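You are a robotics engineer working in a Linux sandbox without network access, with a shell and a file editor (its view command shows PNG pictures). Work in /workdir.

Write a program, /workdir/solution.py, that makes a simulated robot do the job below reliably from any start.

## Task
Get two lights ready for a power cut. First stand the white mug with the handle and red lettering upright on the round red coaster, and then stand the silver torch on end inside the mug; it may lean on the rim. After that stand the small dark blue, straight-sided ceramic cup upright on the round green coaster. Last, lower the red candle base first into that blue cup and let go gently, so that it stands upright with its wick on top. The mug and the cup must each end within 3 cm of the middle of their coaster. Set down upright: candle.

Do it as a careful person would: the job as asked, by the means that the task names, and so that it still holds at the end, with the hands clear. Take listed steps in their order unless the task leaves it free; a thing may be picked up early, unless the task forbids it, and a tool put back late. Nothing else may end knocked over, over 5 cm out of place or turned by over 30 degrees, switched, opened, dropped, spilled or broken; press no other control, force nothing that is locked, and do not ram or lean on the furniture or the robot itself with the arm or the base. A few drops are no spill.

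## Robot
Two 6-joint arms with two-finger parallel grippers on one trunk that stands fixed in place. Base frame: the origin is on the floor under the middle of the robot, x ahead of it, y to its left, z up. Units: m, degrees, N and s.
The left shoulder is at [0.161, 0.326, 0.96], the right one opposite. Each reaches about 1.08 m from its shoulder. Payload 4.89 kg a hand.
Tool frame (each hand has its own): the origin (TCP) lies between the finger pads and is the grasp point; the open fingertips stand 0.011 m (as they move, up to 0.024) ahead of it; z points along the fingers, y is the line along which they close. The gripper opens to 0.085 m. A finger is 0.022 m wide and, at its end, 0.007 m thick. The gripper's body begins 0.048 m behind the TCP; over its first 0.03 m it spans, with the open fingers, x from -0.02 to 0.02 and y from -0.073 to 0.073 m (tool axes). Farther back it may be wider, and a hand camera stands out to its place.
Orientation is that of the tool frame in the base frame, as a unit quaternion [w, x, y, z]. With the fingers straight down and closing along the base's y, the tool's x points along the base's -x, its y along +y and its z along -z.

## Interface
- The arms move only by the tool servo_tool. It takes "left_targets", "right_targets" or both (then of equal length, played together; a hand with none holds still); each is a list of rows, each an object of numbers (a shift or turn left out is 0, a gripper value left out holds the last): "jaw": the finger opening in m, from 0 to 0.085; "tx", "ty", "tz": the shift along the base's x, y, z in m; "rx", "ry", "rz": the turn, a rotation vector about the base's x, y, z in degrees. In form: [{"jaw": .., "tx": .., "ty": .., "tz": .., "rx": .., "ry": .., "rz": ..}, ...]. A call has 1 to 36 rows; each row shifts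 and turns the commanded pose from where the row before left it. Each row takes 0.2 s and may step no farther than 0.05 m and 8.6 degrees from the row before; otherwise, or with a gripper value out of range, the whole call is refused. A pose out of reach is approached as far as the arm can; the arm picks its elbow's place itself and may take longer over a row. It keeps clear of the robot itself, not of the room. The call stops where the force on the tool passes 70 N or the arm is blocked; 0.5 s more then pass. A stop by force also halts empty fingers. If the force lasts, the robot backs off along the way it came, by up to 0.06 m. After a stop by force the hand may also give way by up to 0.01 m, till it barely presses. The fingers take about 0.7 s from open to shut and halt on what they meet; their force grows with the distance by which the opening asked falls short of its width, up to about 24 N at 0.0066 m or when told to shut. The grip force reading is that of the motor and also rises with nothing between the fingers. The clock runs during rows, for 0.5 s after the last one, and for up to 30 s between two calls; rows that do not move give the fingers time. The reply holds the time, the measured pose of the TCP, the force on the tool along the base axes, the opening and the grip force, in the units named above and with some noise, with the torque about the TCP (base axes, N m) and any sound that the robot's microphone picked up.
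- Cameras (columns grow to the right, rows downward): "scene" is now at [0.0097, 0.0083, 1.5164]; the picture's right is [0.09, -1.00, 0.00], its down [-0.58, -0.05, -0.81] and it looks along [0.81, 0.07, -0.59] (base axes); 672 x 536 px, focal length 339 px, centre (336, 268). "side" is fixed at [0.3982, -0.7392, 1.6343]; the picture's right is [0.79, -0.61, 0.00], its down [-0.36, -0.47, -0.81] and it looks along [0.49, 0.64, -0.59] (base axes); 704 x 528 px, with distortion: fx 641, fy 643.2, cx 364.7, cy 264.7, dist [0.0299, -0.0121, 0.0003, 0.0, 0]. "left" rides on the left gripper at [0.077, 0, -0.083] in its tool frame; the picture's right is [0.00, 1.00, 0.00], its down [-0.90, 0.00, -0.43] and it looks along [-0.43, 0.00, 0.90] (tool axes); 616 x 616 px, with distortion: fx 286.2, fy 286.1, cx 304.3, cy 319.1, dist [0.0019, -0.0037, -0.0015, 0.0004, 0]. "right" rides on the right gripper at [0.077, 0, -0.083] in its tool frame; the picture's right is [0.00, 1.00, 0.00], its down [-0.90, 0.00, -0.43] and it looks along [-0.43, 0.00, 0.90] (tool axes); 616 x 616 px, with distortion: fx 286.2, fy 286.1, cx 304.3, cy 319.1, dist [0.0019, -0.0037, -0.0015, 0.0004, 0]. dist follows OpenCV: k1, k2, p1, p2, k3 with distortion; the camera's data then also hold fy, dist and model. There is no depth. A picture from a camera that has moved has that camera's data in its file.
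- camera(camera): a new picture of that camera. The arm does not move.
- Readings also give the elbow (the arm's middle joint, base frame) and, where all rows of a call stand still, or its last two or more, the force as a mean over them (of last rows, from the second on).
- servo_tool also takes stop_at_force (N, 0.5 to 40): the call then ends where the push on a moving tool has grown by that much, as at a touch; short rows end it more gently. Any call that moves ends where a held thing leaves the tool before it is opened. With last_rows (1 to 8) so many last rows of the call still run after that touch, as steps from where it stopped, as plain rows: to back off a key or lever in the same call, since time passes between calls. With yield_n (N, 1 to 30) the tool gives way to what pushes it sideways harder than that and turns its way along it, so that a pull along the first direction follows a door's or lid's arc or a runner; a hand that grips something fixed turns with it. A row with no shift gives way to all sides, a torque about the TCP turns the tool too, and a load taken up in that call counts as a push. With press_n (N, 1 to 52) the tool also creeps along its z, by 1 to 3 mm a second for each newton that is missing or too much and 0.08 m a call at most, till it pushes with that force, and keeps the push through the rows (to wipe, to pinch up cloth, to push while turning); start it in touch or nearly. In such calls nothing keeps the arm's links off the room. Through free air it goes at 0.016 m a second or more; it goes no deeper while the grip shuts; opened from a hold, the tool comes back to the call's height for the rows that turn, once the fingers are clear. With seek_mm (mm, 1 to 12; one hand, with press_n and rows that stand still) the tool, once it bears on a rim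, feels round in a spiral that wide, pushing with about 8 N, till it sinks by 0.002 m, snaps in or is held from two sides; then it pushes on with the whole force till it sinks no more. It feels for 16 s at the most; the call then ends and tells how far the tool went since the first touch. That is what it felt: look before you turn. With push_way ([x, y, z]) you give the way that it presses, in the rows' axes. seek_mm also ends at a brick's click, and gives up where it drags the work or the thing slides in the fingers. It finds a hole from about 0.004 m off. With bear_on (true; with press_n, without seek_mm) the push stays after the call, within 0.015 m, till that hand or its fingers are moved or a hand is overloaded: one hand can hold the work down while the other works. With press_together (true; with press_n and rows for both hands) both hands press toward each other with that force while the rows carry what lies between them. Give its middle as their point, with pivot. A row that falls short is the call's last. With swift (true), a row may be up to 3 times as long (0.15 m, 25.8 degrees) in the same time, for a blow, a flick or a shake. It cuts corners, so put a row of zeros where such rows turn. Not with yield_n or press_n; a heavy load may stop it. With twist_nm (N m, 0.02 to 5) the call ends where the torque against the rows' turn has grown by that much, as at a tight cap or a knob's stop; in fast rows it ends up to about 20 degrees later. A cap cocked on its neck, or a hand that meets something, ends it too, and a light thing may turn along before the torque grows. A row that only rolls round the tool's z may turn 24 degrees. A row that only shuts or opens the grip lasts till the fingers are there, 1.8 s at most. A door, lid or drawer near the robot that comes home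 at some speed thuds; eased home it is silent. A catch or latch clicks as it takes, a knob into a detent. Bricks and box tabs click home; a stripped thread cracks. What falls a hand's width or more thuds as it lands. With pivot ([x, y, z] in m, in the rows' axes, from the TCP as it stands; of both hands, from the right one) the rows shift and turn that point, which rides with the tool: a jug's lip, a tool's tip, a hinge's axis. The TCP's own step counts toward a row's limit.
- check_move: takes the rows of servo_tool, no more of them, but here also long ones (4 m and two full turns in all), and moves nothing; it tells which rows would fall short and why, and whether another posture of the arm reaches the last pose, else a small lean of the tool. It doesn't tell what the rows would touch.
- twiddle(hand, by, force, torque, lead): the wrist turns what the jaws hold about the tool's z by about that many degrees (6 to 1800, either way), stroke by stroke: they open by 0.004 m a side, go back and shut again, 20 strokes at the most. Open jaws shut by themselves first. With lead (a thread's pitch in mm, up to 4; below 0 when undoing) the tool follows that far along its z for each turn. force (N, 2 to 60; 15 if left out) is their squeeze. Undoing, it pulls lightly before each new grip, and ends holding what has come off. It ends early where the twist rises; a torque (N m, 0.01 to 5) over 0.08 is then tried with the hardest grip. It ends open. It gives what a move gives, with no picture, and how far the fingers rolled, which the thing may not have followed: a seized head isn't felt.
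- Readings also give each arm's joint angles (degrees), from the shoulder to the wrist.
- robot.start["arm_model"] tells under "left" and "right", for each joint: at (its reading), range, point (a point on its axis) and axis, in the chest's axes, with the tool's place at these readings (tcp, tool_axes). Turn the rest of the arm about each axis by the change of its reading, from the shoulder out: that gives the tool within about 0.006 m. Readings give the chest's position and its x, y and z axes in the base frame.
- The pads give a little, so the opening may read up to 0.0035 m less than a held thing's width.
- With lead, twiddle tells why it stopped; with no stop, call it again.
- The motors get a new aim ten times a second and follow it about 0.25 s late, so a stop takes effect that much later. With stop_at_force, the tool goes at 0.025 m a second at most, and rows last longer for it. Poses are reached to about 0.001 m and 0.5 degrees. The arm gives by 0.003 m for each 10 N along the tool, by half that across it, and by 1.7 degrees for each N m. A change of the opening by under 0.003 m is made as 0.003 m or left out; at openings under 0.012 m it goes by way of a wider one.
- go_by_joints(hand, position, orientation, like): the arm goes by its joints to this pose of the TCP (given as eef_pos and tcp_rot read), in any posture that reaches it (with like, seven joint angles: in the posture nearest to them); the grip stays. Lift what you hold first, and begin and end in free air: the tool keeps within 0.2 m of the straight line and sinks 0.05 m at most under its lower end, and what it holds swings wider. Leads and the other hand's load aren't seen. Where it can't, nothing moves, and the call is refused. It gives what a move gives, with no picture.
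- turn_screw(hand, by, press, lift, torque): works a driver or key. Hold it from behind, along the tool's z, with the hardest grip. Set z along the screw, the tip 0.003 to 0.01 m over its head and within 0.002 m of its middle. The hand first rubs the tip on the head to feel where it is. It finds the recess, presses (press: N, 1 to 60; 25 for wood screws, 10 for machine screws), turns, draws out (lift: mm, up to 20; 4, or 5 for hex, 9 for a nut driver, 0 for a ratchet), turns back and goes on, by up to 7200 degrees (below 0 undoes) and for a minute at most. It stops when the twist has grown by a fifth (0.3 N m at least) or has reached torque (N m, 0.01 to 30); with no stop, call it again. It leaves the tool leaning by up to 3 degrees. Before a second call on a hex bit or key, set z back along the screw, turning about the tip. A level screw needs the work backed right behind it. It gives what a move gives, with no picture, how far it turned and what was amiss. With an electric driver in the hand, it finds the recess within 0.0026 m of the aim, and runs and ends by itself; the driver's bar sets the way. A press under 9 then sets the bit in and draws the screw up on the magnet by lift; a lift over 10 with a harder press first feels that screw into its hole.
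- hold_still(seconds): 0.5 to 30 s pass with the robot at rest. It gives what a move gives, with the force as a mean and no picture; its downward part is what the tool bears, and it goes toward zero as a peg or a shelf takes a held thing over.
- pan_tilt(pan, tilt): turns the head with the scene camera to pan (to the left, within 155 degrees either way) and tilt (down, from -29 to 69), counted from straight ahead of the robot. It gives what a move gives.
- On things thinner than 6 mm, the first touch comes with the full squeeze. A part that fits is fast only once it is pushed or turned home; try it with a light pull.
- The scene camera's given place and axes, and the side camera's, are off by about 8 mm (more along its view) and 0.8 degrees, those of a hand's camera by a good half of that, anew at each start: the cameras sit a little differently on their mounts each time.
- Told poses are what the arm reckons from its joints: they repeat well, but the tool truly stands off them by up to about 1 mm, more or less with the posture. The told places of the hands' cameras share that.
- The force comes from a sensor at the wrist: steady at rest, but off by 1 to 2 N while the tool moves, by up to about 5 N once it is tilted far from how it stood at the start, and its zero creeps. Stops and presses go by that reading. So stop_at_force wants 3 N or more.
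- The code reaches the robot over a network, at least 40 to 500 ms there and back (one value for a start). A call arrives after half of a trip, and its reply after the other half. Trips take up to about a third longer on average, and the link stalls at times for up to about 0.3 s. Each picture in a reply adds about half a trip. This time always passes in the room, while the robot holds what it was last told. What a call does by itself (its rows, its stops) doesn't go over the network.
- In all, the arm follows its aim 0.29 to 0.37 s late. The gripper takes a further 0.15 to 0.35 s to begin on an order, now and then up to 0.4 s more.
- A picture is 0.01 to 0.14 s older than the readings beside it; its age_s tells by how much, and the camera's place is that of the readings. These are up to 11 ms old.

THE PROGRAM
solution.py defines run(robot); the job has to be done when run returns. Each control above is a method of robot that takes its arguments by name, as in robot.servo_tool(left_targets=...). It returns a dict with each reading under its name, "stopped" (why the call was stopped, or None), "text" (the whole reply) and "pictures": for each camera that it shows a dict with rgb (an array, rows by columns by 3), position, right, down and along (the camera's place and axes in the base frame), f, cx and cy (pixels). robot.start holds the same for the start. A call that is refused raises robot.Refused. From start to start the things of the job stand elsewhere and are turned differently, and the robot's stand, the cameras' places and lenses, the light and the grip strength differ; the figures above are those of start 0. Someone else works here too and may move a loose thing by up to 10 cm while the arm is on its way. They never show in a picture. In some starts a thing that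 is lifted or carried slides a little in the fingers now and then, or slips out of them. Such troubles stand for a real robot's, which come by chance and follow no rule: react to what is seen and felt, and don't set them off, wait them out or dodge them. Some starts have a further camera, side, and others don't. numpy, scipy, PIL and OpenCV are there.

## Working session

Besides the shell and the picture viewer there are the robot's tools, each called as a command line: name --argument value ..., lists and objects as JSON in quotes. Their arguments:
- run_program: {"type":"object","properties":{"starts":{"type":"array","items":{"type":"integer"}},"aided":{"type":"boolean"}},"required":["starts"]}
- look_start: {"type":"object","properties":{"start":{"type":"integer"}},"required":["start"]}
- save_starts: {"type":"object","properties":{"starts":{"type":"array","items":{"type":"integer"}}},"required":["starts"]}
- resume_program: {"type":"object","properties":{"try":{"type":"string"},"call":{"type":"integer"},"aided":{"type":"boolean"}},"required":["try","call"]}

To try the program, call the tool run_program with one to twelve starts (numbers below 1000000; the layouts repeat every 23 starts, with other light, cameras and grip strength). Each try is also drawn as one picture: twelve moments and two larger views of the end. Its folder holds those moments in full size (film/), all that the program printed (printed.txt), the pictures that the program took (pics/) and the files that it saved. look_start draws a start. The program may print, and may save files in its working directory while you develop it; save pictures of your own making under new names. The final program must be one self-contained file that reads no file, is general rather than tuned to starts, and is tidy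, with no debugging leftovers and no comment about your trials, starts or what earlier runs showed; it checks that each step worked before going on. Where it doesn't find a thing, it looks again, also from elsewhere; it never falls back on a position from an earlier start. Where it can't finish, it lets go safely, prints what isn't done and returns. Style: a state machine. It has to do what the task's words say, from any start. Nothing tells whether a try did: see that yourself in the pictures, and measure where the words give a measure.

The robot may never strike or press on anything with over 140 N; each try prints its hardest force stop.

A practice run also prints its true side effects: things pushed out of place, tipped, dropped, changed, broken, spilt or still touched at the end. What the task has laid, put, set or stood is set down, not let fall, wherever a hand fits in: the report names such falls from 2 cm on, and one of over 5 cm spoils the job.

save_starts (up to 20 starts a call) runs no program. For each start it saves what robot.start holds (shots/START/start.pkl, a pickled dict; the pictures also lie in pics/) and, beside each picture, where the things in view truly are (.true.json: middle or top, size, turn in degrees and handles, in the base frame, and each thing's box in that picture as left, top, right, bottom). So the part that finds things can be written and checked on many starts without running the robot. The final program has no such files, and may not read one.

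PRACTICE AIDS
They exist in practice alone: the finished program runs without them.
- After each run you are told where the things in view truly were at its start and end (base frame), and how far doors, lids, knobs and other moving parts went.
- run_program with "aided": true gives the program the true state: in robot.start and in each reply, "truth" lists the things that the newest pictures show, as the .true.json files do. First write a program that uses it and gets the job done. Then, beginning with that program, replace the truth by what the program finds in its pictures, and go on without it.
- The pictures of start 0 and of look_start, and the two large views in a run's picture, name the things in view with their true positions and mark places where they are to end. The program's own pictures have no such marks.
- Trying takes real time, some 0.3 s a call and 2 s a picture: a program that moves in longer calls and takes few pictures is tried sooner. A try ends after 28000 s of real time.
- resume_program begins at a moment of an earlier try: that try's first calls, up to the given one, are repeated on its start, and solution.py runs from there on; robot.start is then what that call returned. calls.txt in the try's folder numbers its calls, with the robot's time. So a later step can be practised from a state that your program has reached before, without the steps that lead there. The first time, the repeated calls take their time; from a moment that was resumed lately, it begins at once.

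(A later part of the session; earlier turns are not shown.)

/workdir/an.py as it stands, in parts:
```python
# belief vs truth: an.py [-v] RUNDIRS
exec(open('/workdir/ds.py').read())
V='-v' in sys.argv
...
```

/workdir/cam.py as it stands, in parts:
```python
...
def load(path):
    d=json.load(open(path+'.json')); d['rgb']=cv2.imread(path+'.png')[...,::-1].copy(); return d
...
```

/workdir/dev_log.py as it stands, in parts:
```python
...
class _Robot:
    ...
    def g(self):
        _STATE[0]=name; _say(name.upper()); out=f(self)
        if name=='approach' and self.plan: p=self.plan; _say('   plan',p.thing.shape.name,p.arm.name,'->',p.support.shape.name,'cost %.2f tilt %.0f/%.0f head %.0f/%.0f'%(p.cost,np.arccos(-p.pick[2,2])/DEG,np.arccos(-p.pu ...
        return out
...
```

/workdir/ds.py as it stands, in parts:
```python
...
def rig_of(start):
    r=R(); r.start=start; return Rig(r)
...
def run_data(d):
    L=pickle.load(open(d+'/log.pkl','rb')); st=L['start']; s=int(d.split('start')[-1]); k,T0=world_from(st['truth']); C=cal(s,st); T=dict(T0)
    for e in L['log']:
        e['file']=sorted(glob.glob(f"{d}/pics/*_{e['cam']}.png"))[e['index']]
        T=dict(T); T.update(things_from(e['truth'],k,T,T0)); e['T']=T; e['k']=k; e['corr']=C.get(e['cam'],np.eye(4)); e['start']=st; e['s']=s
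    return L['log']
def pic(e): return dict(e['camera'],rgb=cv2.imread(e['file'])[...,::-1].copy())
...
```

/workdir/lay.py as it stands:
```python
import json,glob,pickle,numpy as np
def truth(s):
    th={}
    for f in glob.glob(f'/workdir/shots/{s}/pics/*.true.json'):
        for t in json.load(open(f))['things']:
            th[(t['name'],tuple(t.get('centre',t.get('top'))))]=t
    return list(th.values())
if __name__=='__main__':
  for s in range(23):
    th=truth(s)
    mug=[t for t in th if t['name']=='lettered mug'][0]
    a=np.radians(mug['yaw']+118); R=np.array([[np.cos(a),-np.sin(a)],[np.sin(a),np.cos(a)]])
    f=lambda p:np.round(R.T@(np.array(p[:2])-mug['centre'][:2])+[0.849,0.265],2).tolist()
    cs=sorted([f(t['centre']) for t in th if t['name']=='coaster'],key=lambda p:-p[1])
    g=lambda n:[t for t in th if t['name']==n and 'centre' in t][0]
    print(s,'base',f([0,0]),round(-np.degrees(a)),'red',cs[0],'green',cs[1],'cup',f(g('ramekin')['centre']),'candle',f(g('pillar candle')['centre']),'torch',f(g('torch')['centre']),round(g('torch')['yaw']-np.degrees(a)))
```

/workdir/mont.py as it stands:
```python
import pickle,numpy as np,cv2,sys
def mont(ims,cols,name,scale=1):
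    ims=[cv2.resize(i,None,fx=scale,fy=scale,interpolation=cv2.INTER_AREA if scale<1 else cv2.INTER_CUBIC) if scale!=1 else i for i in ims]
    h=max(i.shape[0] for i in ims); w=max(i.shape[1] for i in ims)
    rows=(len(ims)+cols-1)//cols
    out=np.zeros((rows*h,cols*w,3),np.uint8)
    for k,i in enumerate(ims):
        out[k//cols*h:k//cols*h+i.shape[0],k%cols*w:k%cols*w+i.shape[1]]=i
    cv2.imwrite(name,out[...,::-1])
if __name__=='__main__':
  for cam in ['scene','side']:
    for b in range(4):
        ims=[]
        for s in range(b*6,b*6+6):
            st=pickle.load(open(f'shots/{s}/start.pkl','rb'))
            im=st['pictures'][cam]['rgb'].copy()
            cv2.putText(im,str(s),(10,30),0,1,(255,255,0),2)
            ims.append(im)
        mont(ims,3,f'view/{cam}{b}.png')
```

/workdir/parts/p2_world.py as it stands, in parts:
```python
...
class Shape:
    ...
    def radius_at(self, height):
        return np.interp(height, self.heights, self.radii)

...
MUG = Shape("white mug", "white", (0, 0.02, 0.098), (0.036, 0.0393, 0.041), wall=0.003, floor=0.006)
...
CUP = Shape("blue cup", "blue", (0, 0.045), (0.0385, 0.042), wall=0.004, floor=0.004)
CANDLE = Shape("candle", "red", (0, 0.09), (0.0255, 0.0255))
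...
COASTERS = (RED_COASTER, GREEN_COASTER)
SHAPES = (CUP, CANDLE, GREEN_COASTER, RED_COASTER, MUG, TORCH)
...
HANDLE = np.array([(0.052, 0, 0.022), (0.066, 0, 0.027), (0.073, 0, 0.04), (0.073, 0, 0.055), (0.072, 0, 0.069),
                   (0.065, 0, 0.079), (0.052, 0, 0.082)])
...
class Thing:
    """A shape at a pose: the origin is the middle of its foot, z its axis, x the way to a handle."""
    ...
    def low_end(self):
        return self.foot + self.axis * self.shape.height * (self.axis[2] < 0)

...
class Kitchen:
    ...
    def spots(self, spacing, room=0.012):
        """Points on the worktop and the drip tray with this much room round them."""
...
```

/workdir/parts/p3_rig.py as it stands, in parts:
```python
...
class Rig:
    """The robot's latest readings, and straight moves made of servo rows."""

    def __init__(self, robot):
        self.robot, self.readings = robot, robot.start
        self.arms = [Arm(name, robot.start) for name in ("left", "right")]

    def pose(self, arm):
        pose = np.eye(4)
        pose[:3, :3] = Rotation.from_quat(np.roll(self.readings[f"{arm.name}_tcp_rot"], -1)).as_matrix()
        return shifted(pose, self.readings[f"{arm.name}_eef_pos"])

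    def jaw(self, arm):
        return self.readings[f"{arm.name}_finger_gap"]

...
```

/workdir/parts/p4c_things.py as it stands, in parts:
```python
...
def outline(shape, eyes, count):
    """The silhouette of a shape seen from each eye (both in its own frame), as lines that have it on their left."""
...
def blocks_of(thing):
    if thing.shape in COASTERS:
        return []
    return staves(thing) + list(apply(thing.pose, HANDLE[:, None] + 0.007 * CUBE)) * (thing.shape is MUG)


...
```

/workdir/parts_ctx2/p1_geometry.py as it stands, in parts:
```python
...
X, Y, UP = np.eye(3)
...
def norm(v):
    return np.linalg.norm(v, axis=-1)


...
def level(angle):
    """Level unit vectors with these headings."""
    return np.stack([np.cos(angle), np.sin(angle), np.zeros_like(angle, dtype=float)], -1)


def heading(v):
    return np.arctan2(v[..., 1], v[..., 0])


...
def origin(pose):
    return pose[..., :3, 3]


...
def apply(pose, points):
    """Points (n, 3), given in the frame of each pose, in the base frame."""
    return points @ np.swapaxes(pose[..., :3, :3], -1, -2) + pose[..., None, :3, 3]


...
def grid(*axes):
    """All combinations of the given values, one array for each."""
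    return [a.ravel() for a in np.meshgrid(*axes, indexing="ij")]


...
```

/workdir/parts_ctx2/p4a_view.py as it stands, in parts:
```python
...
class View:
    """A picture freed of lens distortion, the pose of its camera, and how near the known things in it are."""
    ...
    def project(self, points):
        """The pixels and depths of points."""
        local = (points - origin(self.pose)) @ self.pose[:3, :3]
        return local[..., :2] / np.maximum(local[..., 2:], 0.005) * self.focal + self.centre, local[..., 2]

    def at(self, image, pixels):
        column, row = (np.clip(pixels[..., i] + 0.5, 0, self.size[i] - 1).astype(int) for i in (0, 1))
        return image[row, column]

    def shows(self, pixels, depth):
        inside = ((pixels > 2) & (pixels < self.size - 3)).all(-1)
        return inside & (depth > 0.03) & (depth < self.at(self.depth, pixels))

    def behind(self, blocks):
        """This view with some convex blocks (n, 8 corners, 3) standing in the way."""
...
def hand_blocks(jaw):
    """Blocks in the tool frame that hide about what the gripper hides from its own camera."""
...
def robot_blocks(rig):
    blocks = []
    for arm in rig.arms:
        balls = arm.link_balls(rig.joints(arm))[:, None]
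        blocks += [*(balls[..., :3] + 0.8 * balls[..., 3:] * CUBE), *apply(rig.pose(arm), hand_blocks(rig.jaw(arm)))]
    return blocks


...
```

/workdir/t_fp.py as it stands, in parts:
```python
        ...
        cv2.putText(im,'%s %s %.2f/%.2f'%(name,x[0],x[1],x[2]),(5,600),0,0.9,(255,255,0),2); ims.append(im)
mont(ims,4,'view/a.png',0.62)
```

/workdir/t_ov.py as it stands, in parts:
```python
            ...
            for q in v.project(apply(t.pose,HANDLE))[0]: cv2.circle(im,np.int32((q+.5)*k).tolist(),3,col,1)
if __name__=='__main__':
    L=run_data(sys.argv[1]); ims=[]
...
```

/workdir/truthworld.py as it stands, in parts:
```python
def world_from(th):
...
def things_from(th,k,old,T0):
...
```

```bash
cd /workdir; cat > ov.py <<'EOF'
# ov.py RUNDIR right13 right14 ... [-raw] [-cN cols] [-sX scale]: belief (green) and truth (magenta) over pictures
exec(open('/workdir/ds.py').read())
byname={s.name:s for s in SHAPES}
def wline(sh,P,v): return apply(P,outline(sh,apply(np.linalg.inv(P),origin(v.pose)[None]),10)[0])
def load_log(d):
    L=pickle.load(open(d+'/log.pkl','rb')); st=L['start']; has=bool(st.get('truth'))
    if has: k,T0=world_from(st['truth']); T=dict(T0)
    for e in L['log']:
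        e['file']=sorted(glob.glob(f"{d}/pics/*_{e['cam']}.png"))[e['index']]; e['start']=st; e['dir']=d
        if has: T=dict(T); T.update(things_from(e['truth'],k,T,T0)); e['T']=T; e['k']=k
    return L['log']
def entry(L,n): return [e for e in L if e['cam']+str(e['index'])==n][0]
def rig_at(e): rig=rig_of(e['start']); rig.readings=e['readings']; return rig
def view_of(e): return View(pic(e),e['mount']).behind(list(robot_blocks(rig_at(e))))
def dots(v,im,things,col,r=2):
    for sh,P in things:
        if v.project(Thing(sh,P).middle)[1]<0.03: continue
        for q in v.project(wline(sh,P,v)[:,0])[0]:
            if np.abs(q).max()<2000: cv2.circle(im,np.int32(q+.5).tolist(),r,col,-1)
        if sh is MUG:
            for q in v.project(apply(P,HANDLE))[0]:
                if np.abs(q).max()<2000: cv2.circle(im,np.int32(q+.5).tolist(),3,col,1)
def rgb_of(v): return np.ascontiguousarray((255*(np.exp(v.tone)-0.04).clip(0,1)).astype(np.uint8))
if __name__=='__main__':
    opt={a[1]:a[2:] for a in sys.argv if a[0]=='-'}; args=[a for a in sys.argv[1:] if a[0]!='-']; ims=[]
    for n in args:
        if n.startswith('runs/'): L=load_log(n); continue
        e=entry(L,n); v=view_of(e); im=rgb_of(v)
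        if 'r' not in opt:
            if 'T' in e and 't' in opt: dots(v,im,[(sh,t.pose) for sh,t in e['T'].items()],(255,0,255),1)
            dots(v,im,[(byname[n],p) for n,p in e['after'].items()],(0,255,0))
        cv2.putText(im,n,(5,22),0,0.7,(255,255,0),2); ims.append(im)
    mont(ims,int(opt.get('c',3)),'view/a.png',float(opt.get('s',0.75)))
EOF
python ov.py runs/011_start41 right4 right12 right13 right14 right15 right17
```

```text
(no output)
```

View /workdir/view/a.png

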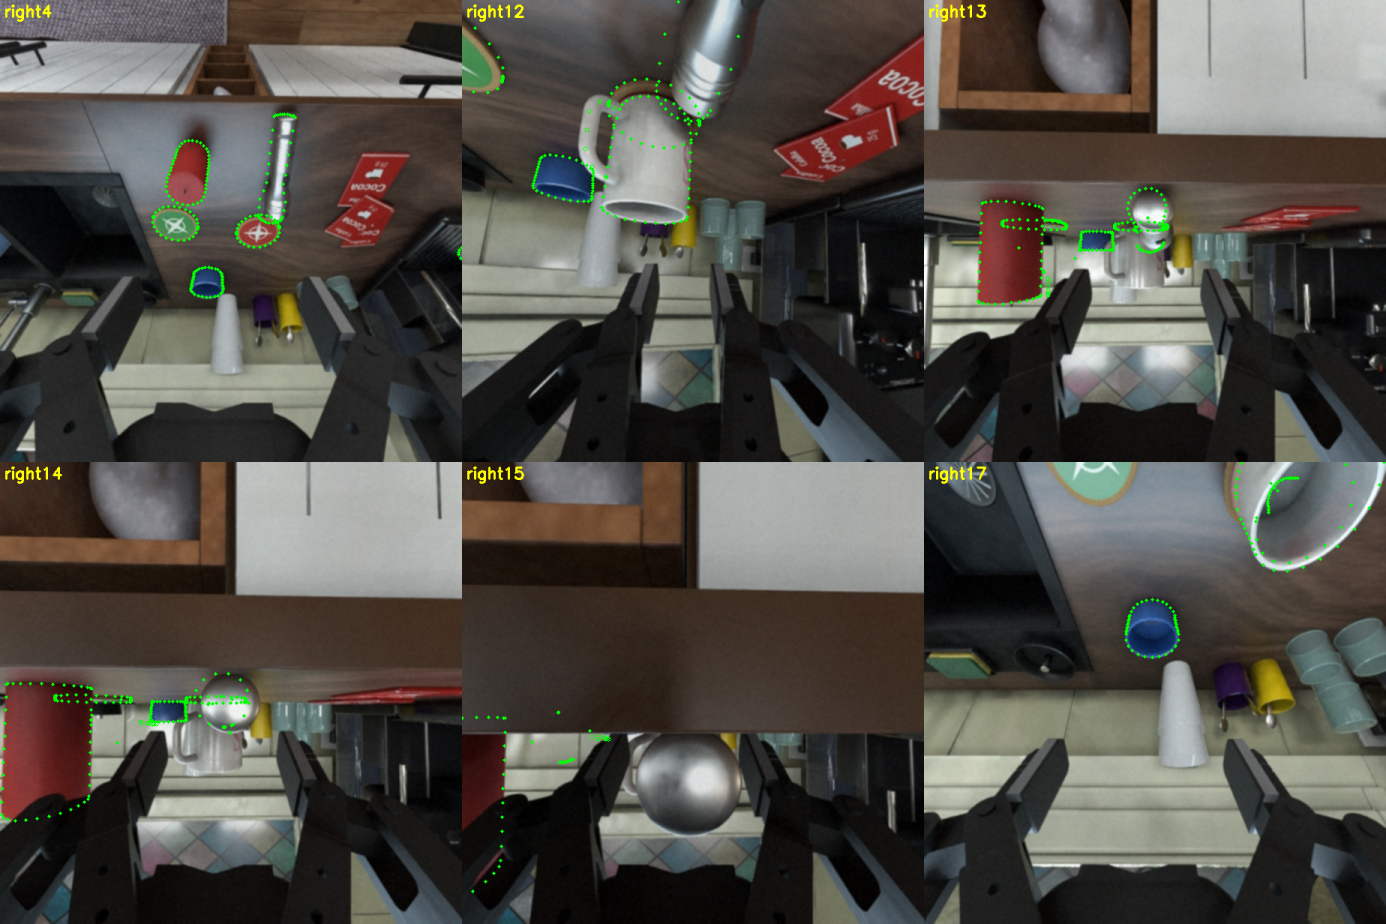

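```bash
cd /workdir; grep -v '#.* t[0-9]' runs/011_start40/log.txt | cut -c1-170 | sed -n '22,75p' | grep -v '^CARRY\|^CLOSE'; python ov.py runs/011_start40 left12 left14 left15 left16 left18 left38 -t
```

```text
LOWER
   #30 look left10  | whim 0.85/0.87
LET_GO
RETREAT
   #34 look left11 blue cup moved [3.0, 4.0, 0.0] turned 0 | bluc 0.56/1.00 whim 0.85/1.00
CHOOSE
APPROACH
   plan torch left -> white mug cost 0.76 tilt 30/56 head 22/-10
   #37 look left12 blue cup moved [-4.0, -4.0, 0.0] turned 0; torch moved [5.0, 11.0, 0.0] turned 2 | bluc 0.64/1.00 canc 0.93/0.62 tort 0.76/1.00
   #40 look left13 blue cup moved [3.0, 1.0, 0.0] turned 0; torch moved [3.0, 1.0, 0.0] turned 1 | bluc 0.64/1.00 canc 0.93/0.52 tort 0.88/1.00
   #43 look left14 torch moved [-3.0, -4.0, 0.0] turned 2 | bluc 0.45/1.00 tort 0.73/1.00
GRASP
LIFT
   #46 look left15 blue cup LOST; torch(held) moved [10.0, 3.0, -12.0] turned 6 | tort 0.80/1.00 canc 0.93/0.54
   #50 look left16 candle LOST; green coaster moved [5.0, 2.0, 0.0] turned 0; torch(held) moved [5.0, 0.0, 2.0] turned 1 | tort 1.02/1.00 grec 1.04/1.00
   #52 look left17  | tort 0.97/1.00 grec 1.04/1.00
LOWER
   #54 look left18  | tort 0.90/1.00 grec 1.04/1.00
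   #56 look left19  | tort 0.99/1.00 grec 1.04/1.00
   #58 look left20  | tort 0.99/1.00 grec 1.04/1.00
LOWER
   #60 look left21  | tort 0.88/1.00 grec 1.04/1.00
   #62 look left22  | tort 0.96/1.00 grec 1.04/1.00
   #64 look left23  | tort 0.95/1.00 grec 1.04/1.00
LOWER
   #66 look left24  | tort 0.89/1.00 grec 1.04/1.00
   #68 look left25  | tort 0.96/1.00 grec 1.04/1.00
   #70 look left26  | tort 0.93/1.00 grec 1.04/1.00
   #73 look left27 torch(held) moved [-3.0, -2.0, 4.0] turned 1 | tort 0.84/1.00
   #75 look left28  | tort 0.80/1.00
LOWER
   #78 look left29  | tort 0.85/1.00
LET_GO
RETREAT
   #82 look left30  | 
CHOOSE
SEARCH
   #85 look left31 torch moved [3.0, 4.0, -5.0] turned 5 | tort 0.75/1.00
CHOOSE
SEARCH
```

View /workdir/view/a.png

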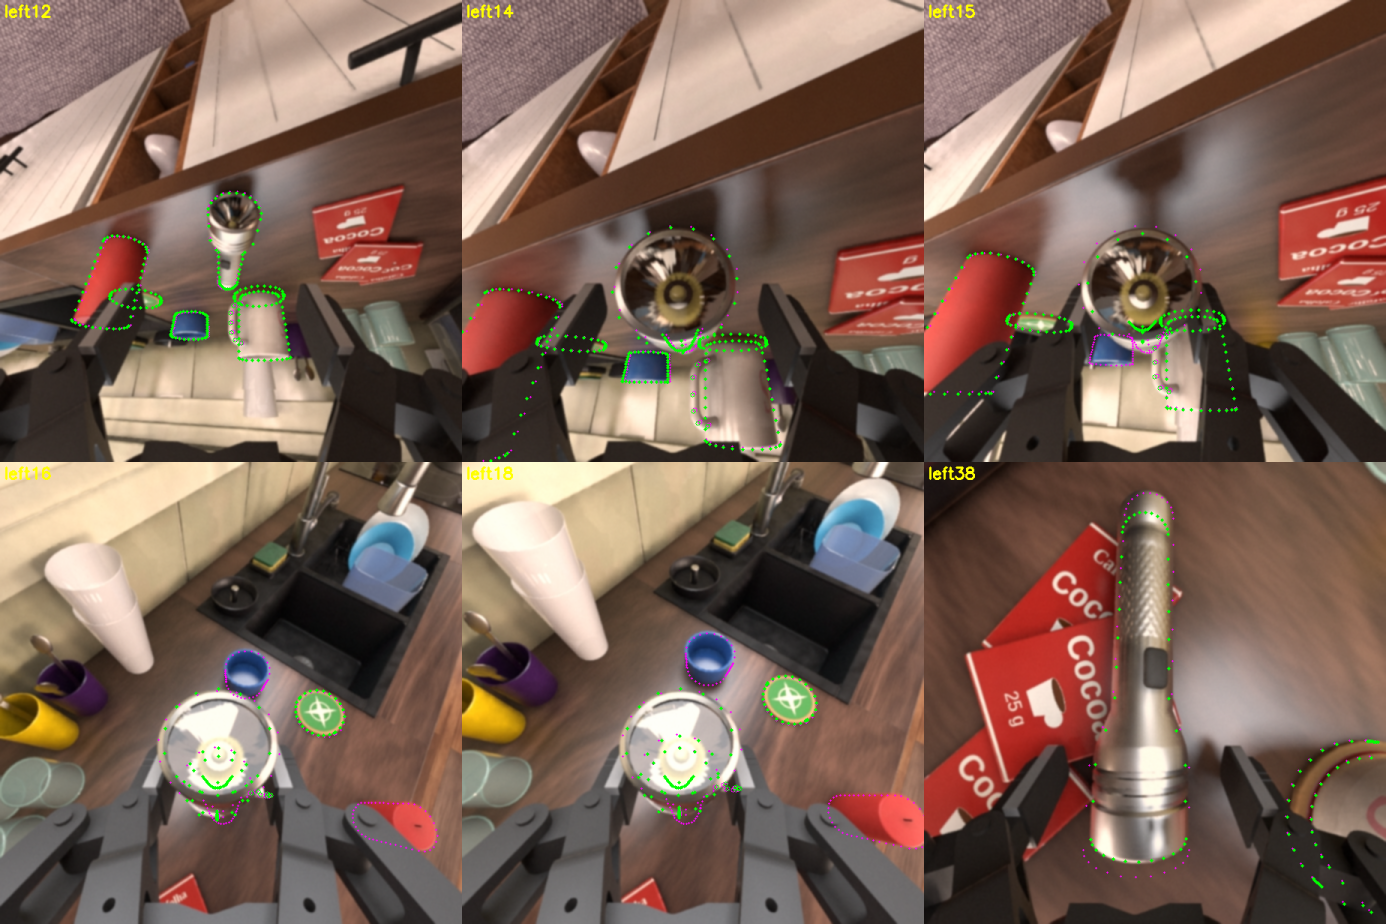

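```bash
cd /workdir; python ov.py runs/011_start48 right9 right23 right28 right31 right38 right39 runs/011_start47 right35 runs/011_start44 right8 runs/010_start24 right2 -t; grep -v '#.* t[0-9]' runs/011_start47/log.txt | cut -c1-170 | tail -12
```

```text
INSPECT
   #106 look right35 white mug moved [-15.0, -8.0, 0.0] turned 0; torch moved [1.0, -14.0, -6.0] turned 5 | whim 0.77/0.97 tort 0.68/0.62
CHOOSE
APPROACH
   plan torch right -> white mug cost 0.02 tilt 48/48 head 10/10
CLOSE_IN
   #109 look right36 white mug moved [13.0, 6.0, 0.0] turned 0; torch moved [-7.0, -5.0, 0.0] turned 21 | whim 0.85/0.90 tort 0.76/0.59
RETREAT
CHOOSE
INSPECT
   #112 look right37  | 
CHOOSE
```

View /workdir/view/a.png

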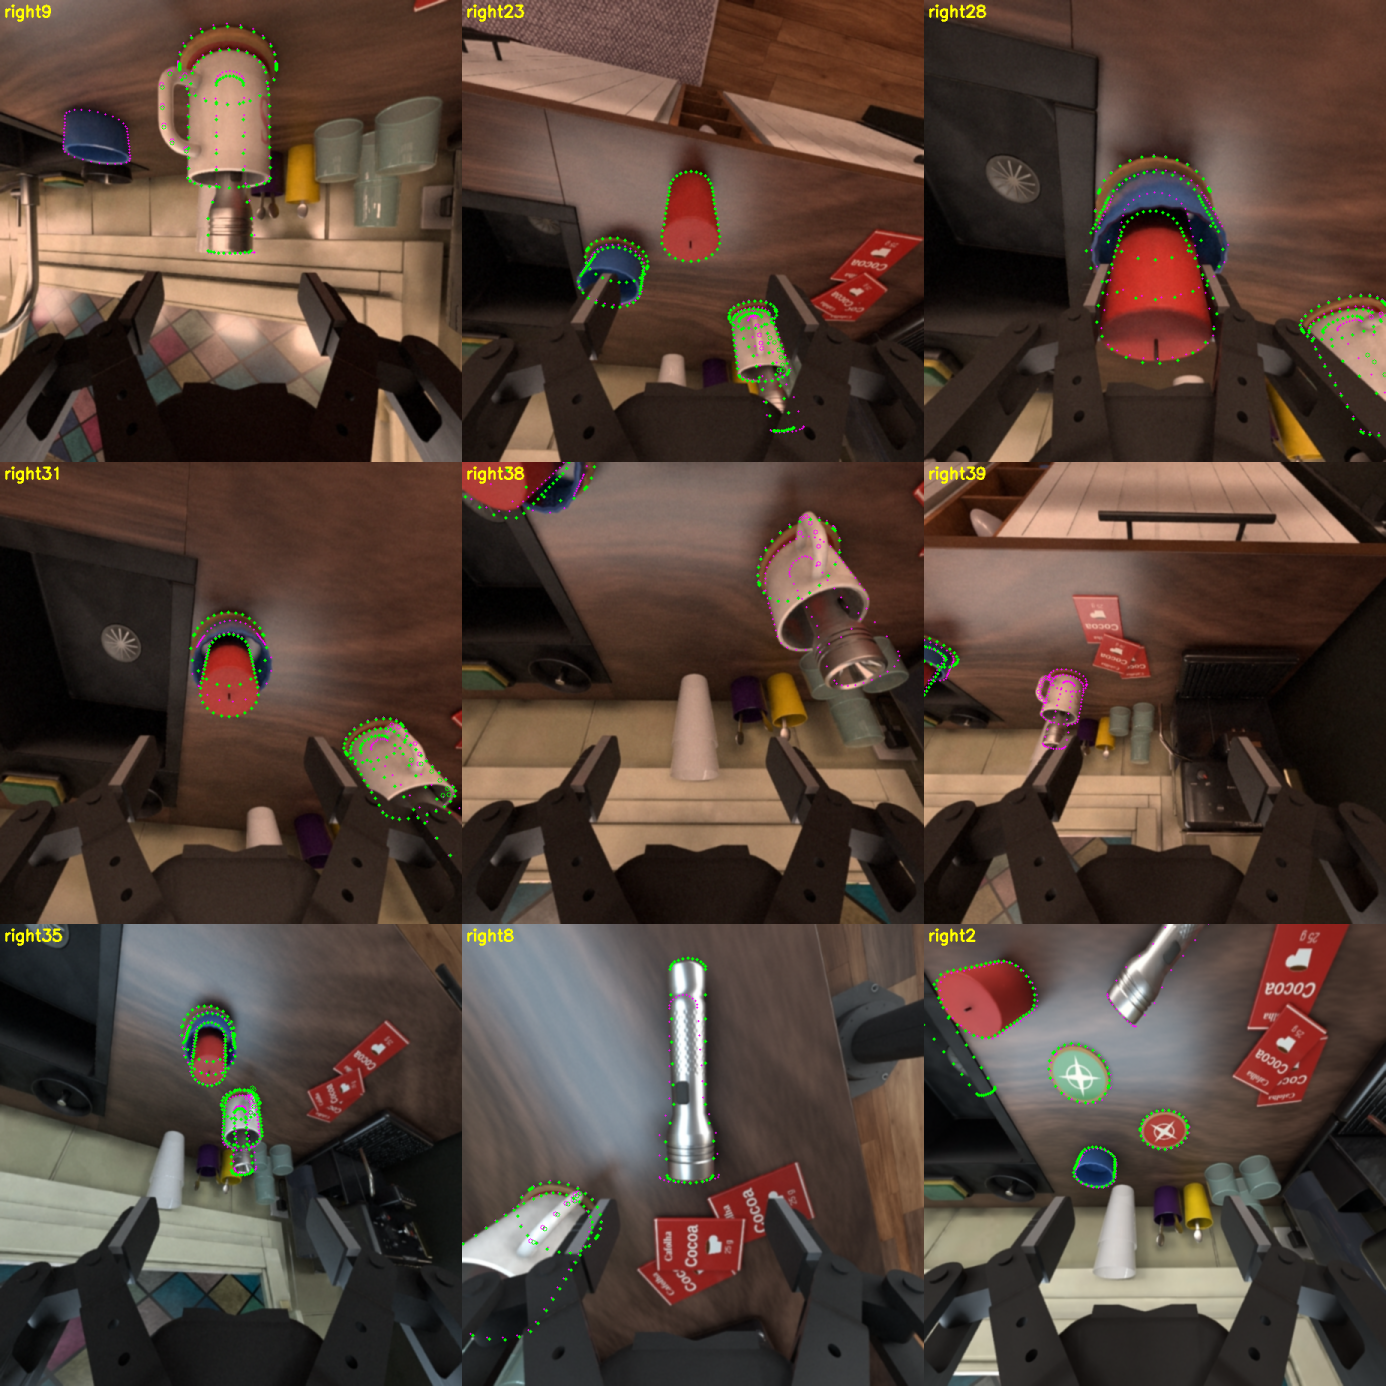

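```bash
cd /workdir; cat > t_wb.py <<'EOF'
exec(open('ov.py').read().split("if __name__")[0])
rows=[]
def lin(v): return np.exp(v.tone)-0.04
def chroma(px): m=np.median(np.log(px+0.01),0) if len(px) else np.full(3,np.nan); return np.array([m[0]-m[1],m[2]-m[1],m[1]])
def sample(v,sh,t,T):
    w=v.behind([b for s2,o in T.items() if s2 is not sh for b in blocks_of(o)])
    h,a=grid(np.linspace(.2,.8,8)*sh.height,np.linspace(-1,1,9)); eye=apply(np.linalg.inv(t.pose),origin(v.pose)[None])[0]
    if sh in COASTERS: P=level(np.arange(0,6.28,.1))*0.034+UP*0.006
    else: P=level(a*0.8+heading(eye))*sh.radius_at(h)[:,None]+UP*h[:,None]
    if sh not in COASTERS and np.abs(eye[2])>2.5*norm(eye[:2]): return np.zeros((0,3))
    px,d=v.project(apply(t.pose,P)); ok=w.shows(px,d)&(d<0.6)
    return v.at(lin(v),px[ok]) if ok.mean()>0.6 else np.zeros((0,3))
for d in sorted(glob.glob('runs/00[78]_start*')+glob.glob('runs/01[01]_start*')):
    L=run_data(d)
    for e in L:
        if e['cam']=='scene' or not e['truth']: continue
        rig=rig_at(e); v0=View(pic(e),e['corr']); v=v0.behind(list(robot_blocks(rig))); im=lin(v); T=e['T']
        arm=[a for a in rig.arms if a.name==e['cam']][0]
        hand=np.isfinite(v0.behind(apply(rig.pose(arm),hand_blocks(rig.jaw(arm)))).depth); hand=cv2.erode(hand.astype(np.uint8),np.ones((9,9)))>0
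        w=v.behind([b for o in T.values() for b in blocks_of(o)]); px,dd=v.project(e['k'].spots(0.01)); ok=w.shows(px,dd)
        r=dict(run=d,cam=e['cam'],i=e['index'],hand=chroma(im[hand]),top=chroma(v.at(im,px[ok])) if ok.sum()>100 else np.full(3,np.nan),all=chroma(im[~hand][::7]))
        px=im[~hand][::7]; b=px[:,1]>np.percentile(px[:,1],90); r['bright']=chroma(px[b&(px.max(1)<0.98)])
        for sh,t in T.items(): r[sh.name]=chroma(sample(v,sh,t,T))
        rows.append(r)
pickle.dump(rows,open('wb.pkl','wb')); print(len(rows))
EOF
time python t_wb.py; cat > t_wb2.py <<'EOF'
import pickle,numpy as np
np.set_printoptions(precision=2,suppress=True,linewidth=170)
R=pickle.load(open('wb.pkl','rb')); g=lambda k:np.array([r[k] for r in R]); key=np.array([r['run']+r['cam'] for r in R])
def per(x):
    o=x.copy()
    for k in set(key): o[key==k]=np.nanmedian(x[key==k],0)
    return o
for n in ['white mug','blue cup','candle','green coaster','red coaster','torch']:
    print(n,np.nanmean(g(n),0),'sd',np.nanstd(g(n),0),(~np.isnan(g(n)[:,0])).sum())
    for ref in ['hand','top','all','bright']:
        print('    ',ref,np.nanstd(g(n)-g(ref),0),'per run',np.nanstd(g(n)-per(g(ref)),0), 'mean',np.nanmean(g(n)-g(ref),0))
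EOF
python t_wb2.py 2>/dev/null
```

```text
991
white mug [ 0.02 -0.03 -0.29] sd [0.06 0.04 0.15] 536
     hand [0.04 0.02 0.27] per run [0.02 0.01 0.18] mean [-0.03 -0.    1.64]
     top [0.06 0.04 0.39] per run [0.02 0.02 0.17] mean [-0.17  0.1   1.14]
     all [0.08 0.05 0.41] per run [0.04 0.02 0.2 ] mean [-0.12  0.05  0.98]
     bright [0.03 0.04 0.15] per run [0.02 0.02 0.13] mean [ 0.01 -0.   -0.  ]
blue cup [-0.38  0.44 -1.26] sd [0.21 0.11 0.2 ] 505
     hand [0.18 0.1  0.29] per run [0.17 0.1  0.22] mean [-0.42  0.46  0.59]
     top [0.18 0.11 0.2 ] per run [0.18 0.1  0.2 ] mean [-0.56  0.57  0.06]
     all [0.16 0.1  0.25] per run [0.17 0.1  0.2 ] mean [-0.52  0.5  -0.11]
     bright [0.18 0.12 0.26] per run [0.18 0.1  0.2 ] mean [-0.38  0.47 -0.89]
candle [ 1.14 -0.08 -1.77] sd [0.13 0.07 0.25] 372
     hand [0.12 0.04 0.28] per run [0.12 0.04 0.24] mean [ 1.11 -0.06 -0.04]
     top [0.12 0.05 0.23] per run [0.12 0.04 0.23] mean [ 0.95  0.04 -0.52]
     all [0.11 0.06 0.22] per run [0.12 0.04 0.23] mean [ 0.93  0.01 -0.62]
     bright [0.12 0.07 0.23] per run [0.12 0.05 0.23] mean [ 1.13 -0.07 -1.37]
green coaster [-0.48 -0.39 -0.46] sd [0.13 0.15 0.19] 140
     hand [0.1  0.16 0.29] per run [0.11 0.15 0.19] mean [-0.5  -0.37  1.18]
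     top [0.11 0.15 0.17] per run [0.11 0.15 0.16] mean [-0.68 -0.27  0.81]
     all [0.13 0.15 0.19] per run [0.12 0.15 0.19] mean [-0.66 -0.28  0.68]
     bright [0.12 0.16 0.2 ] per run [0.11 0.15 0.18] mean [-0.48 -0.34 -0.12]
red coaster [ 0.9  -0.15 -1.36] sd [0.11 0.07 0.14] 54
     hand [0.09 0.08 0.16] per run [0.1  0.07 0.17] mean [ 0.89 -0.13  0.32]
     top [0.09 0.07 0.12] per run [0.1  0.07 0.14] mean [ 0.69 -0.04 -0.08]
     all [0.11 0.07 0.21] per run [0.1  0.07 0.18] mean [ 0.7  -0.03 -0.18]
     bright [0.11 0.1  0.16] per run [0.1  0.07 0.13] mean [ 0.9  -0.12 -1.01]
torch [ 0.03 -0.02 -0.71] sd [0.1  0.05 0.3 ] 254
     hand [0.06 0.03 0.31] per run [0.06 0.03 0.31] mean [ 0.01 -0.    1.07]
     top [0.08 0.03 0.24] per run [0.06 0.03 0.28] mean [-0.18  0.09  0.57]
     all [0.12 0.05 0.32] per run [0.06 0.04 0.29] mean [-0.16  0.09  0.43]
     bright [0.06 0.06 0.32] per run [0.06 0.03 0.28] mean [ 0.04 -0.01 -0.33]
real	3m8.823s
user	3m3.364s
sys	0m8.532s
```

```bash
cd /workdir; cat t_plan.py | head -40; python - <<'EOF'
import pickle
st=pickle.load(open('/workdir/shots/0/start.pkl','rb')); print(st['arm_model']['right']['range'])
EOF
grep -A2 '^LOWER' runs/011_start4[3-6]/log.txt | grep 'g4' | cut -c1-200 | head -8
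```

```text
exec(open('parts/p1_geometry.py').read()+open('parts/p2_world.py').read())
import pickle,time
from lay import truth
def world(s):
    th=truth(s); st=pickle.load(open(f'shots/{s}/start.pkl','rb'))
    g=lambda n:[t for t in th if t['name']==n and 'centre' in t]
    mug=g('lettered mug')[0]; a=(mug['yaw']+118)*DEG
    R=make_pose(np.zeros(3),level(np.array(a)),UP)
    fr=shifted(R,np.array([*mug['centre'][:2],0.91])+R[:3,:3]@[0.617-0.849,0.452-0.265,0])
    k=Kitchen(fr); T={}
    up=lambda t:make_pose(np.array([*t['centre'][:2],t['foot_top_z'][0]]),level(np.array(t['yaw']*DEG)),UP)
    m=up(mug); T[MUG]=Thing(MUG,shifted(m,-0.0195*m[:3,0]))
    cs=sorted(g('coaster'),key=lambda t:-k.local(np.array(t['centre']))[1])
    T[RED_COASTER]=Thing(RED_COASTER,up(cs[0])); T[GREEN_COASTER]=Thing(GREEN_COASTER,up(cs[1]))
    T[CUP]=Thing(CUP,up(g('ramekin')[0])); T[CANDLE]=Thing(CANDLE,up(g('pillar candle')[0]))
    t=g('torch')[0]; u=level(np.array(t['yaw']*DEG)); T[TORCH]=Thing(TORCH,make_pose(np.array(t['centre'])-0.082*u,-UP,u))
    return st,k,T
if __name__=='__main__':
  for s in range(23):
    st,k,T=world(s); arms=[Arm(h,st) for h in ('left','right')]; line=f'{s:2d}'; t0=time.time()
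    for shape,sup in STEPS:
        th=T[shape]; others=[x for sh,t in T.items() if sh not in (shape,) for x in t.solids()]
        goal=rest_pose(T[sup]); line+=' | '+shape.name[-3:]
        for arm in arms:
            best=None
            for g in grips_for(th):
                sp=Space(arm,k.solids(('worktop',))+others+th.handle()+[Box(shifted(k.boxes['worktop'].pose,-0.004*UP),k.boxes['worktop'].half)],g.approach_jaw)
                def cost(P,Q):
                    q=arm.solve(P); q2=arm.solve(Q); gap=np.minimum(sp.gap(q),sp.gap(q2))
                    return np.where(gap>0.002,arm.strain(q)+0.5*(np.maximum(0,0.03-gap)/0.03)**2+0.2*(q[:,4]-np.pi/2)**2,np.inf),gap,q
                P=spun(th.pose,spins_for(th))@g.pose; c1,g1,q1=cost(P,backed(P,STANDOFF))
                Q=spun(goal,HEADINGS)@g.pose; c2,g2,q2=cost(Q,shifted(Q,UP*hover_height(T[sup])))
                c=c1.min()+c2.min()+g.cost
                if np.isfinite(c) and (best is None or c<best[0]): best=(c,np.arccos(-g.pose[2,2])/DEG,'f' if g.pose[0,0]>0 else ' ',g1[c1.argmin()],g2[c2.argmin()])
            line+=f' {arm.name[0]}:'+('      -        ' if best is None else '%.1f %2.0f%s %3.0f %3.0f'%(best[0],best[1],best[2],best[3]*1000,best[4]*1000))
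        T[shape]=Thing(shape,spun(goal,-1.5) )
    print(line,round(time.time()-t0,1))
[[-170.0, 170.0], [-95.0, 112.0], [0.0, 0.0], [2.0, 164.0], [-66.0, 273.0], [-170.0, 170.0], [-175.0, 175.0]]
runs/011_start43/log.txt-   #33 t113 r 16 g4 [0.9456, -0.1631, 1.0152] F [-0.8, -3.9, -0.7] gap 0.0084 stopped in row 9 (right hand): the force on the tool changed by as much as was a 
runs/011_start43/log.txt-   #55 t163 r 15 g4 [0.9518, -0.1996, 1.0605] F [-1.5, -4.9, 2.4] gap 0.044 stopped in row 10 (right hand): the force on the tool changed by as much as was  
runs/011_start43/log.txt-   #76 t200 r 16 g4 [0.8089, -0.3368, 0.9603] F [-0.5, -3.0, 1.0] gap 0.0072 stopped in row 10 (right hand): the force on the tool changed by as much as was  
runs/011_start43/log.txt-   #98 t242 r 16 g4 [0.8165, -0.3007, 0.9891] F [-1.0, -1.1, 1.5] gap 0.052 stopped in row 11 (right hand): the force on the tool changed by as much as was  
runs/011_start44/log.txt-   #33 t109 l 16 g4 [0.9462, -0.0402, 1.0167] F [0.3, 1.9, -0.9] gap 0.0083 stopped in row 11 (left hand): the force on the tool changed by as much as was a 
runs/011_start44/log.txt-   #65 t186 r 16 g4 [0.9407, -0.0749, 1.0637] F [2.7, 1.4, 0.7] gap 0.0437 stopped in row 8 (right hand): the force on the tool changed by as much as was a 
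runs/011_start44/log.txt-   #88 t228 r 16 g4 [0.9557, -0.3351, 0.9816] F [1.4, 0.1, -0.1] gap 0.0036 stopped in row 10 (right hand): the force on the tool changed by as much as was  
runs/011_start44/log.txt-   #114 t282 r 16 g4 [0.9776, -0.372, 0.9924] F [0.7, 0.4, 0.9] gap 0.0515 stopped in row 10 (right hand): the force on the tool changed by as much as was  
```

```bash
cd /workdir; cat > t_dist.py <<'EOF'
# true disturbances and touch heights
exec(open('ov.py').read().split("if __name__")[0])
for d in sys.argv[1:]:
    L=load_log(d); o=[]; th=[]
    for a,b in zip(L,L[1:]):
        for sh in SHAPES:
            mv=b['T'][sh].middle-a['T'][sh].middle
            if sh.name not in (a['held'],b['held']) and norm(mv)>0.012 and not any(e['held']==sh.name for e in L[max(0,L.index(a)-3):L.index(a)] if 0):
                o.append('%s %s(%s>%s)'%(sh.name,np.round(mv*1000).astype(int).tolist(),a['state'],b['state']))
        if b['state']=='lower' and b['held']:
            sh=byname[b['held']]; t=Thing(sh,b['before'][sh.name]); th.append('%s %.0f/%.0f'%(sh.name.split()[-1],(t.low_end[2]-0.911)*1000,(b['T'][sh].low_end[2]-0.911)*1000))
    print(d[5:],o,' | ',', '.join(th))
EOF
sed -i 's/L\[max(0,L.index(a)-3):L.index(a)\]/[]/' t_dist.py; python t_dist.py runs/01[01]_start* 2>&1 | cut -c1-330
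```

```text
010_start24 []  |  mug 6/5, torch 9/12, cup 5/5, candle 10/9, candle 14/12
010_start3 []  |  mug 8/6, torch 12/12, cup 7/7, candle 9/9
011_start40 []  |  mug 6/5, torch 92/104, torch 93/105, torch 93/105, torch 23/19, torch 19/17, cup 2/5, candle 50/50, candle 50/49, candle 48/49, candle 48/48, candle 1/1, candle 10/9
011_start41 []  |  mug 5/6
011_start42 []  |  mug 9/6, torch 14/12, cup 7/5, candle 12/9
011_start43 []  |  mug 7/6, torch 11/12, cup 5/5, candle 10/9
011_start44 ['torch [-40, 76, 2](close_in>close_in)']  |  mug 5/5, torch 15/12, cup 5/5, candle 11/11
011_start45 []  |  mug 6/6, torch 10/12, cup 2/5, candle 10/9
011_start46 []  |  mug 8/6, torch 13/12, cup 5/5, candle 11/9
011_start47 []  |  mug 8/5, torch 18/12, cup -1/9, candle 10/9
011_start48 []  |  mug 9/6, torch 11/14, cup 4/7, candle 10/9, candle 13/11
011_start49 []  |  mug 6/6, torch 13/12, cup 6/5, candle 10/9
011_start50 []  |  mug 6/5, torch 12/12, cup 6/5, candle 11/9
011_start51 ['torch [58, 63, 0](close_in>close_in)']  |  mug 7/5, torch 23/18, torch 12/12, cup 7/5, candle 11/9
```

```bash
cd /workdir; grep -n 'plan candle' runs/011_start40/log.txt; sed -n '/plan candle/,$p' runs/011_start40/log.txt | grep -v '^[A-Z]' | cut -c1-140 | head -24;  python ov.py runs/011_start40 left57 left58 left59 left60 -t -c4 -s0.6; python - <<'EOF'
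import sys; sys.argv=['']
exec(open('/workdir/ov.py').read().split("if __name__")[0])
L=load_log('runs/011_start40')
for n in range(50,62):
    e=entry(L,'left%d'%n); print(n,e['state'],e['held'],*[(s.name,(Thing(s,e['after'][s.name]).foot-e['T'][s].foot)*1000) for s in (CUP,CANDLE) if s.name in e['after']])
EOF
```

```text
220:   plan candle left -> blue cup cost 0.14 tilt 15/15 head 10/10
291:   plan candle left -> blue cup cost 0.14 tilt 15/15 head 20/10
   plan candle left -> blue cup cost 0.14 tilt 15/15 head 10/10
   #143 look left51 blue cup moved [-3.0, -2.0, 0.0] turned 0; candle moved [-1.0, 4.0, 0.0] turned 0 | bluc 0.67/1.00 canc 0.94/1.00
   #144 t398 l 3 g5 [0.6233, 0.3576, 1.0754] F [0.8, 0.2, 0.7] gap 0.0851  
   #145 t401 l 12 g5 [0.6365, 0.3604, 1.0272] F [1.3, -0.5, 1.3] gap 0.0851  
   #146 look left52  | bluc 0.62/0.94 canc 0.96/1.00
   #147 t404 l 3 g5 [0.6365, 0.3604, 1.0273] F [0.7, 0.1, 1.4] gap 0.0851  
   #148 t407 l 12 g5 [0.6493, 0.3624, 0.9793] F [0.6, -0.2, 0.9] gap 0.0851  
   #149 look left53 blue cup moved [-15.0, 0.0, 0.0] turned 0 | bluc 0.78/0.40 canc 0.96/1.00
   #150 t410 l 1 jaw [0.6493, 0.3623, 0.9796] F [0.5, 0.2, 0.9] gap 0.052  
   #151 t413 l 9 g12 [0.6493, 0.3623, 1.009] F [0.9, 0.3, -1.0] gap 0.052  
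   #152 look left54  | canc 0.91/0.97
   #153 t417 l 10 g [0.767, 0.3728, 1.0559] F [0.2, -0.1, -1.3] gap 0.052  
   #154 t419 l 6 g [0.8259, 0.3841, 1.0549] F [0.9, 0.5, -1.0] gap 0.052  
   #155 look left55  | canc 0.92/0.97
   #156 t423 l 14 g5 [0.8258, 0.3836, 1.03] F [0.9, 0.9, 1.6] gap 0.052 stopped in row 8 (left hand): the force on the tool changed by as mu
   #157 look left56  | canc 0.98/0.97
   #158 t428 l 16 g12 [0.8263, 0.3838, 1.0952] F [1.2, -0.2, -1.4] gap 0.052  
   #159 look left57  | canc 0.95/0.97
   #160 t432 l 5 g [0.8272, 0.3843, 1.0563] F [0.3, 0.2, 0.3] gap 0.052  
   #161 look left58  | canc 0.96/0.97
   #162 t436 l 14 g5 [0.8269, 0.3835, 1.0296] F [1.2, 0.6, 2.2] gap 0.052 stopped in row 9 (left hand): the force on the tool changed by as 
   #163 look left59  | canc 0.98/1.00
   #164 t441 l 16 g12 [0.8275, 0.384, 1.0952] F [0.4, 0.7, -0.7] gap 0.052  
   #165 look left60  | canc 0.96/1.00
50 retreat None ('blue cup', array([ 4.01, -1.04,  0.5 ])) ('candle', array([-0.54, -4.55,  1.  ]))
51 close_in None ('blue cup', array([ 1.36, -2.76,  0.5 ])) ('candle', array([-1.05, -0.69,  1.  ]))
52 close_in None ('blue cup', array([ 4.29, -2.6 ,  0.5 ])) ('candle', array([-0.86, -0.52,  1.  ]))
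53 close_in None ('blue cup', array([-11.01,  -2.16,   0.5 ])) ('candle', array([-0.41, -0.47,  1.  ]))
54 carry candle ('blue cup', array([-11.01,  -2.16,   0.5 ])) ('candle', array([-0.44, -0.17,  0.61]))
55 carry candle ('blue cup', array([-11.01,  -2.16,   0.5 ])) ('candle', array([ 0.14, -0.69,  0.03]))
56 lower candle ('blue cup', array([-11.01,  -2.16,   1.5 ])) ('candle', array([-0.75, -0.8 ,  0.06]))
57 carry candle ('blue cup', array([-11.01,  -2.16,   0.5 ])) ('candle', array([-1.25, -0.31,  0.35]))
58 carry candle ('blue cup', array([-11.01,  -2.16,   0.5 ])) ('candle', array([-0.89, -0.93,  0.45]))
59 lower candle ('blue cup', array([-10.01,  -2.16,   1.5 ])) ('candle', array([-1.39,  0.06,  0.98]))
60 carry candle ('blue cup', array([-10.01,  -2.16,   0.5 ])) ('candle', array([-1.61, -1.07,  0.23]))
61 carry candle ('blue cup', array([-10.01,  -2.16,   0.5 ])) ('candle', array([-1.54, -1.28,  0.74]))
```

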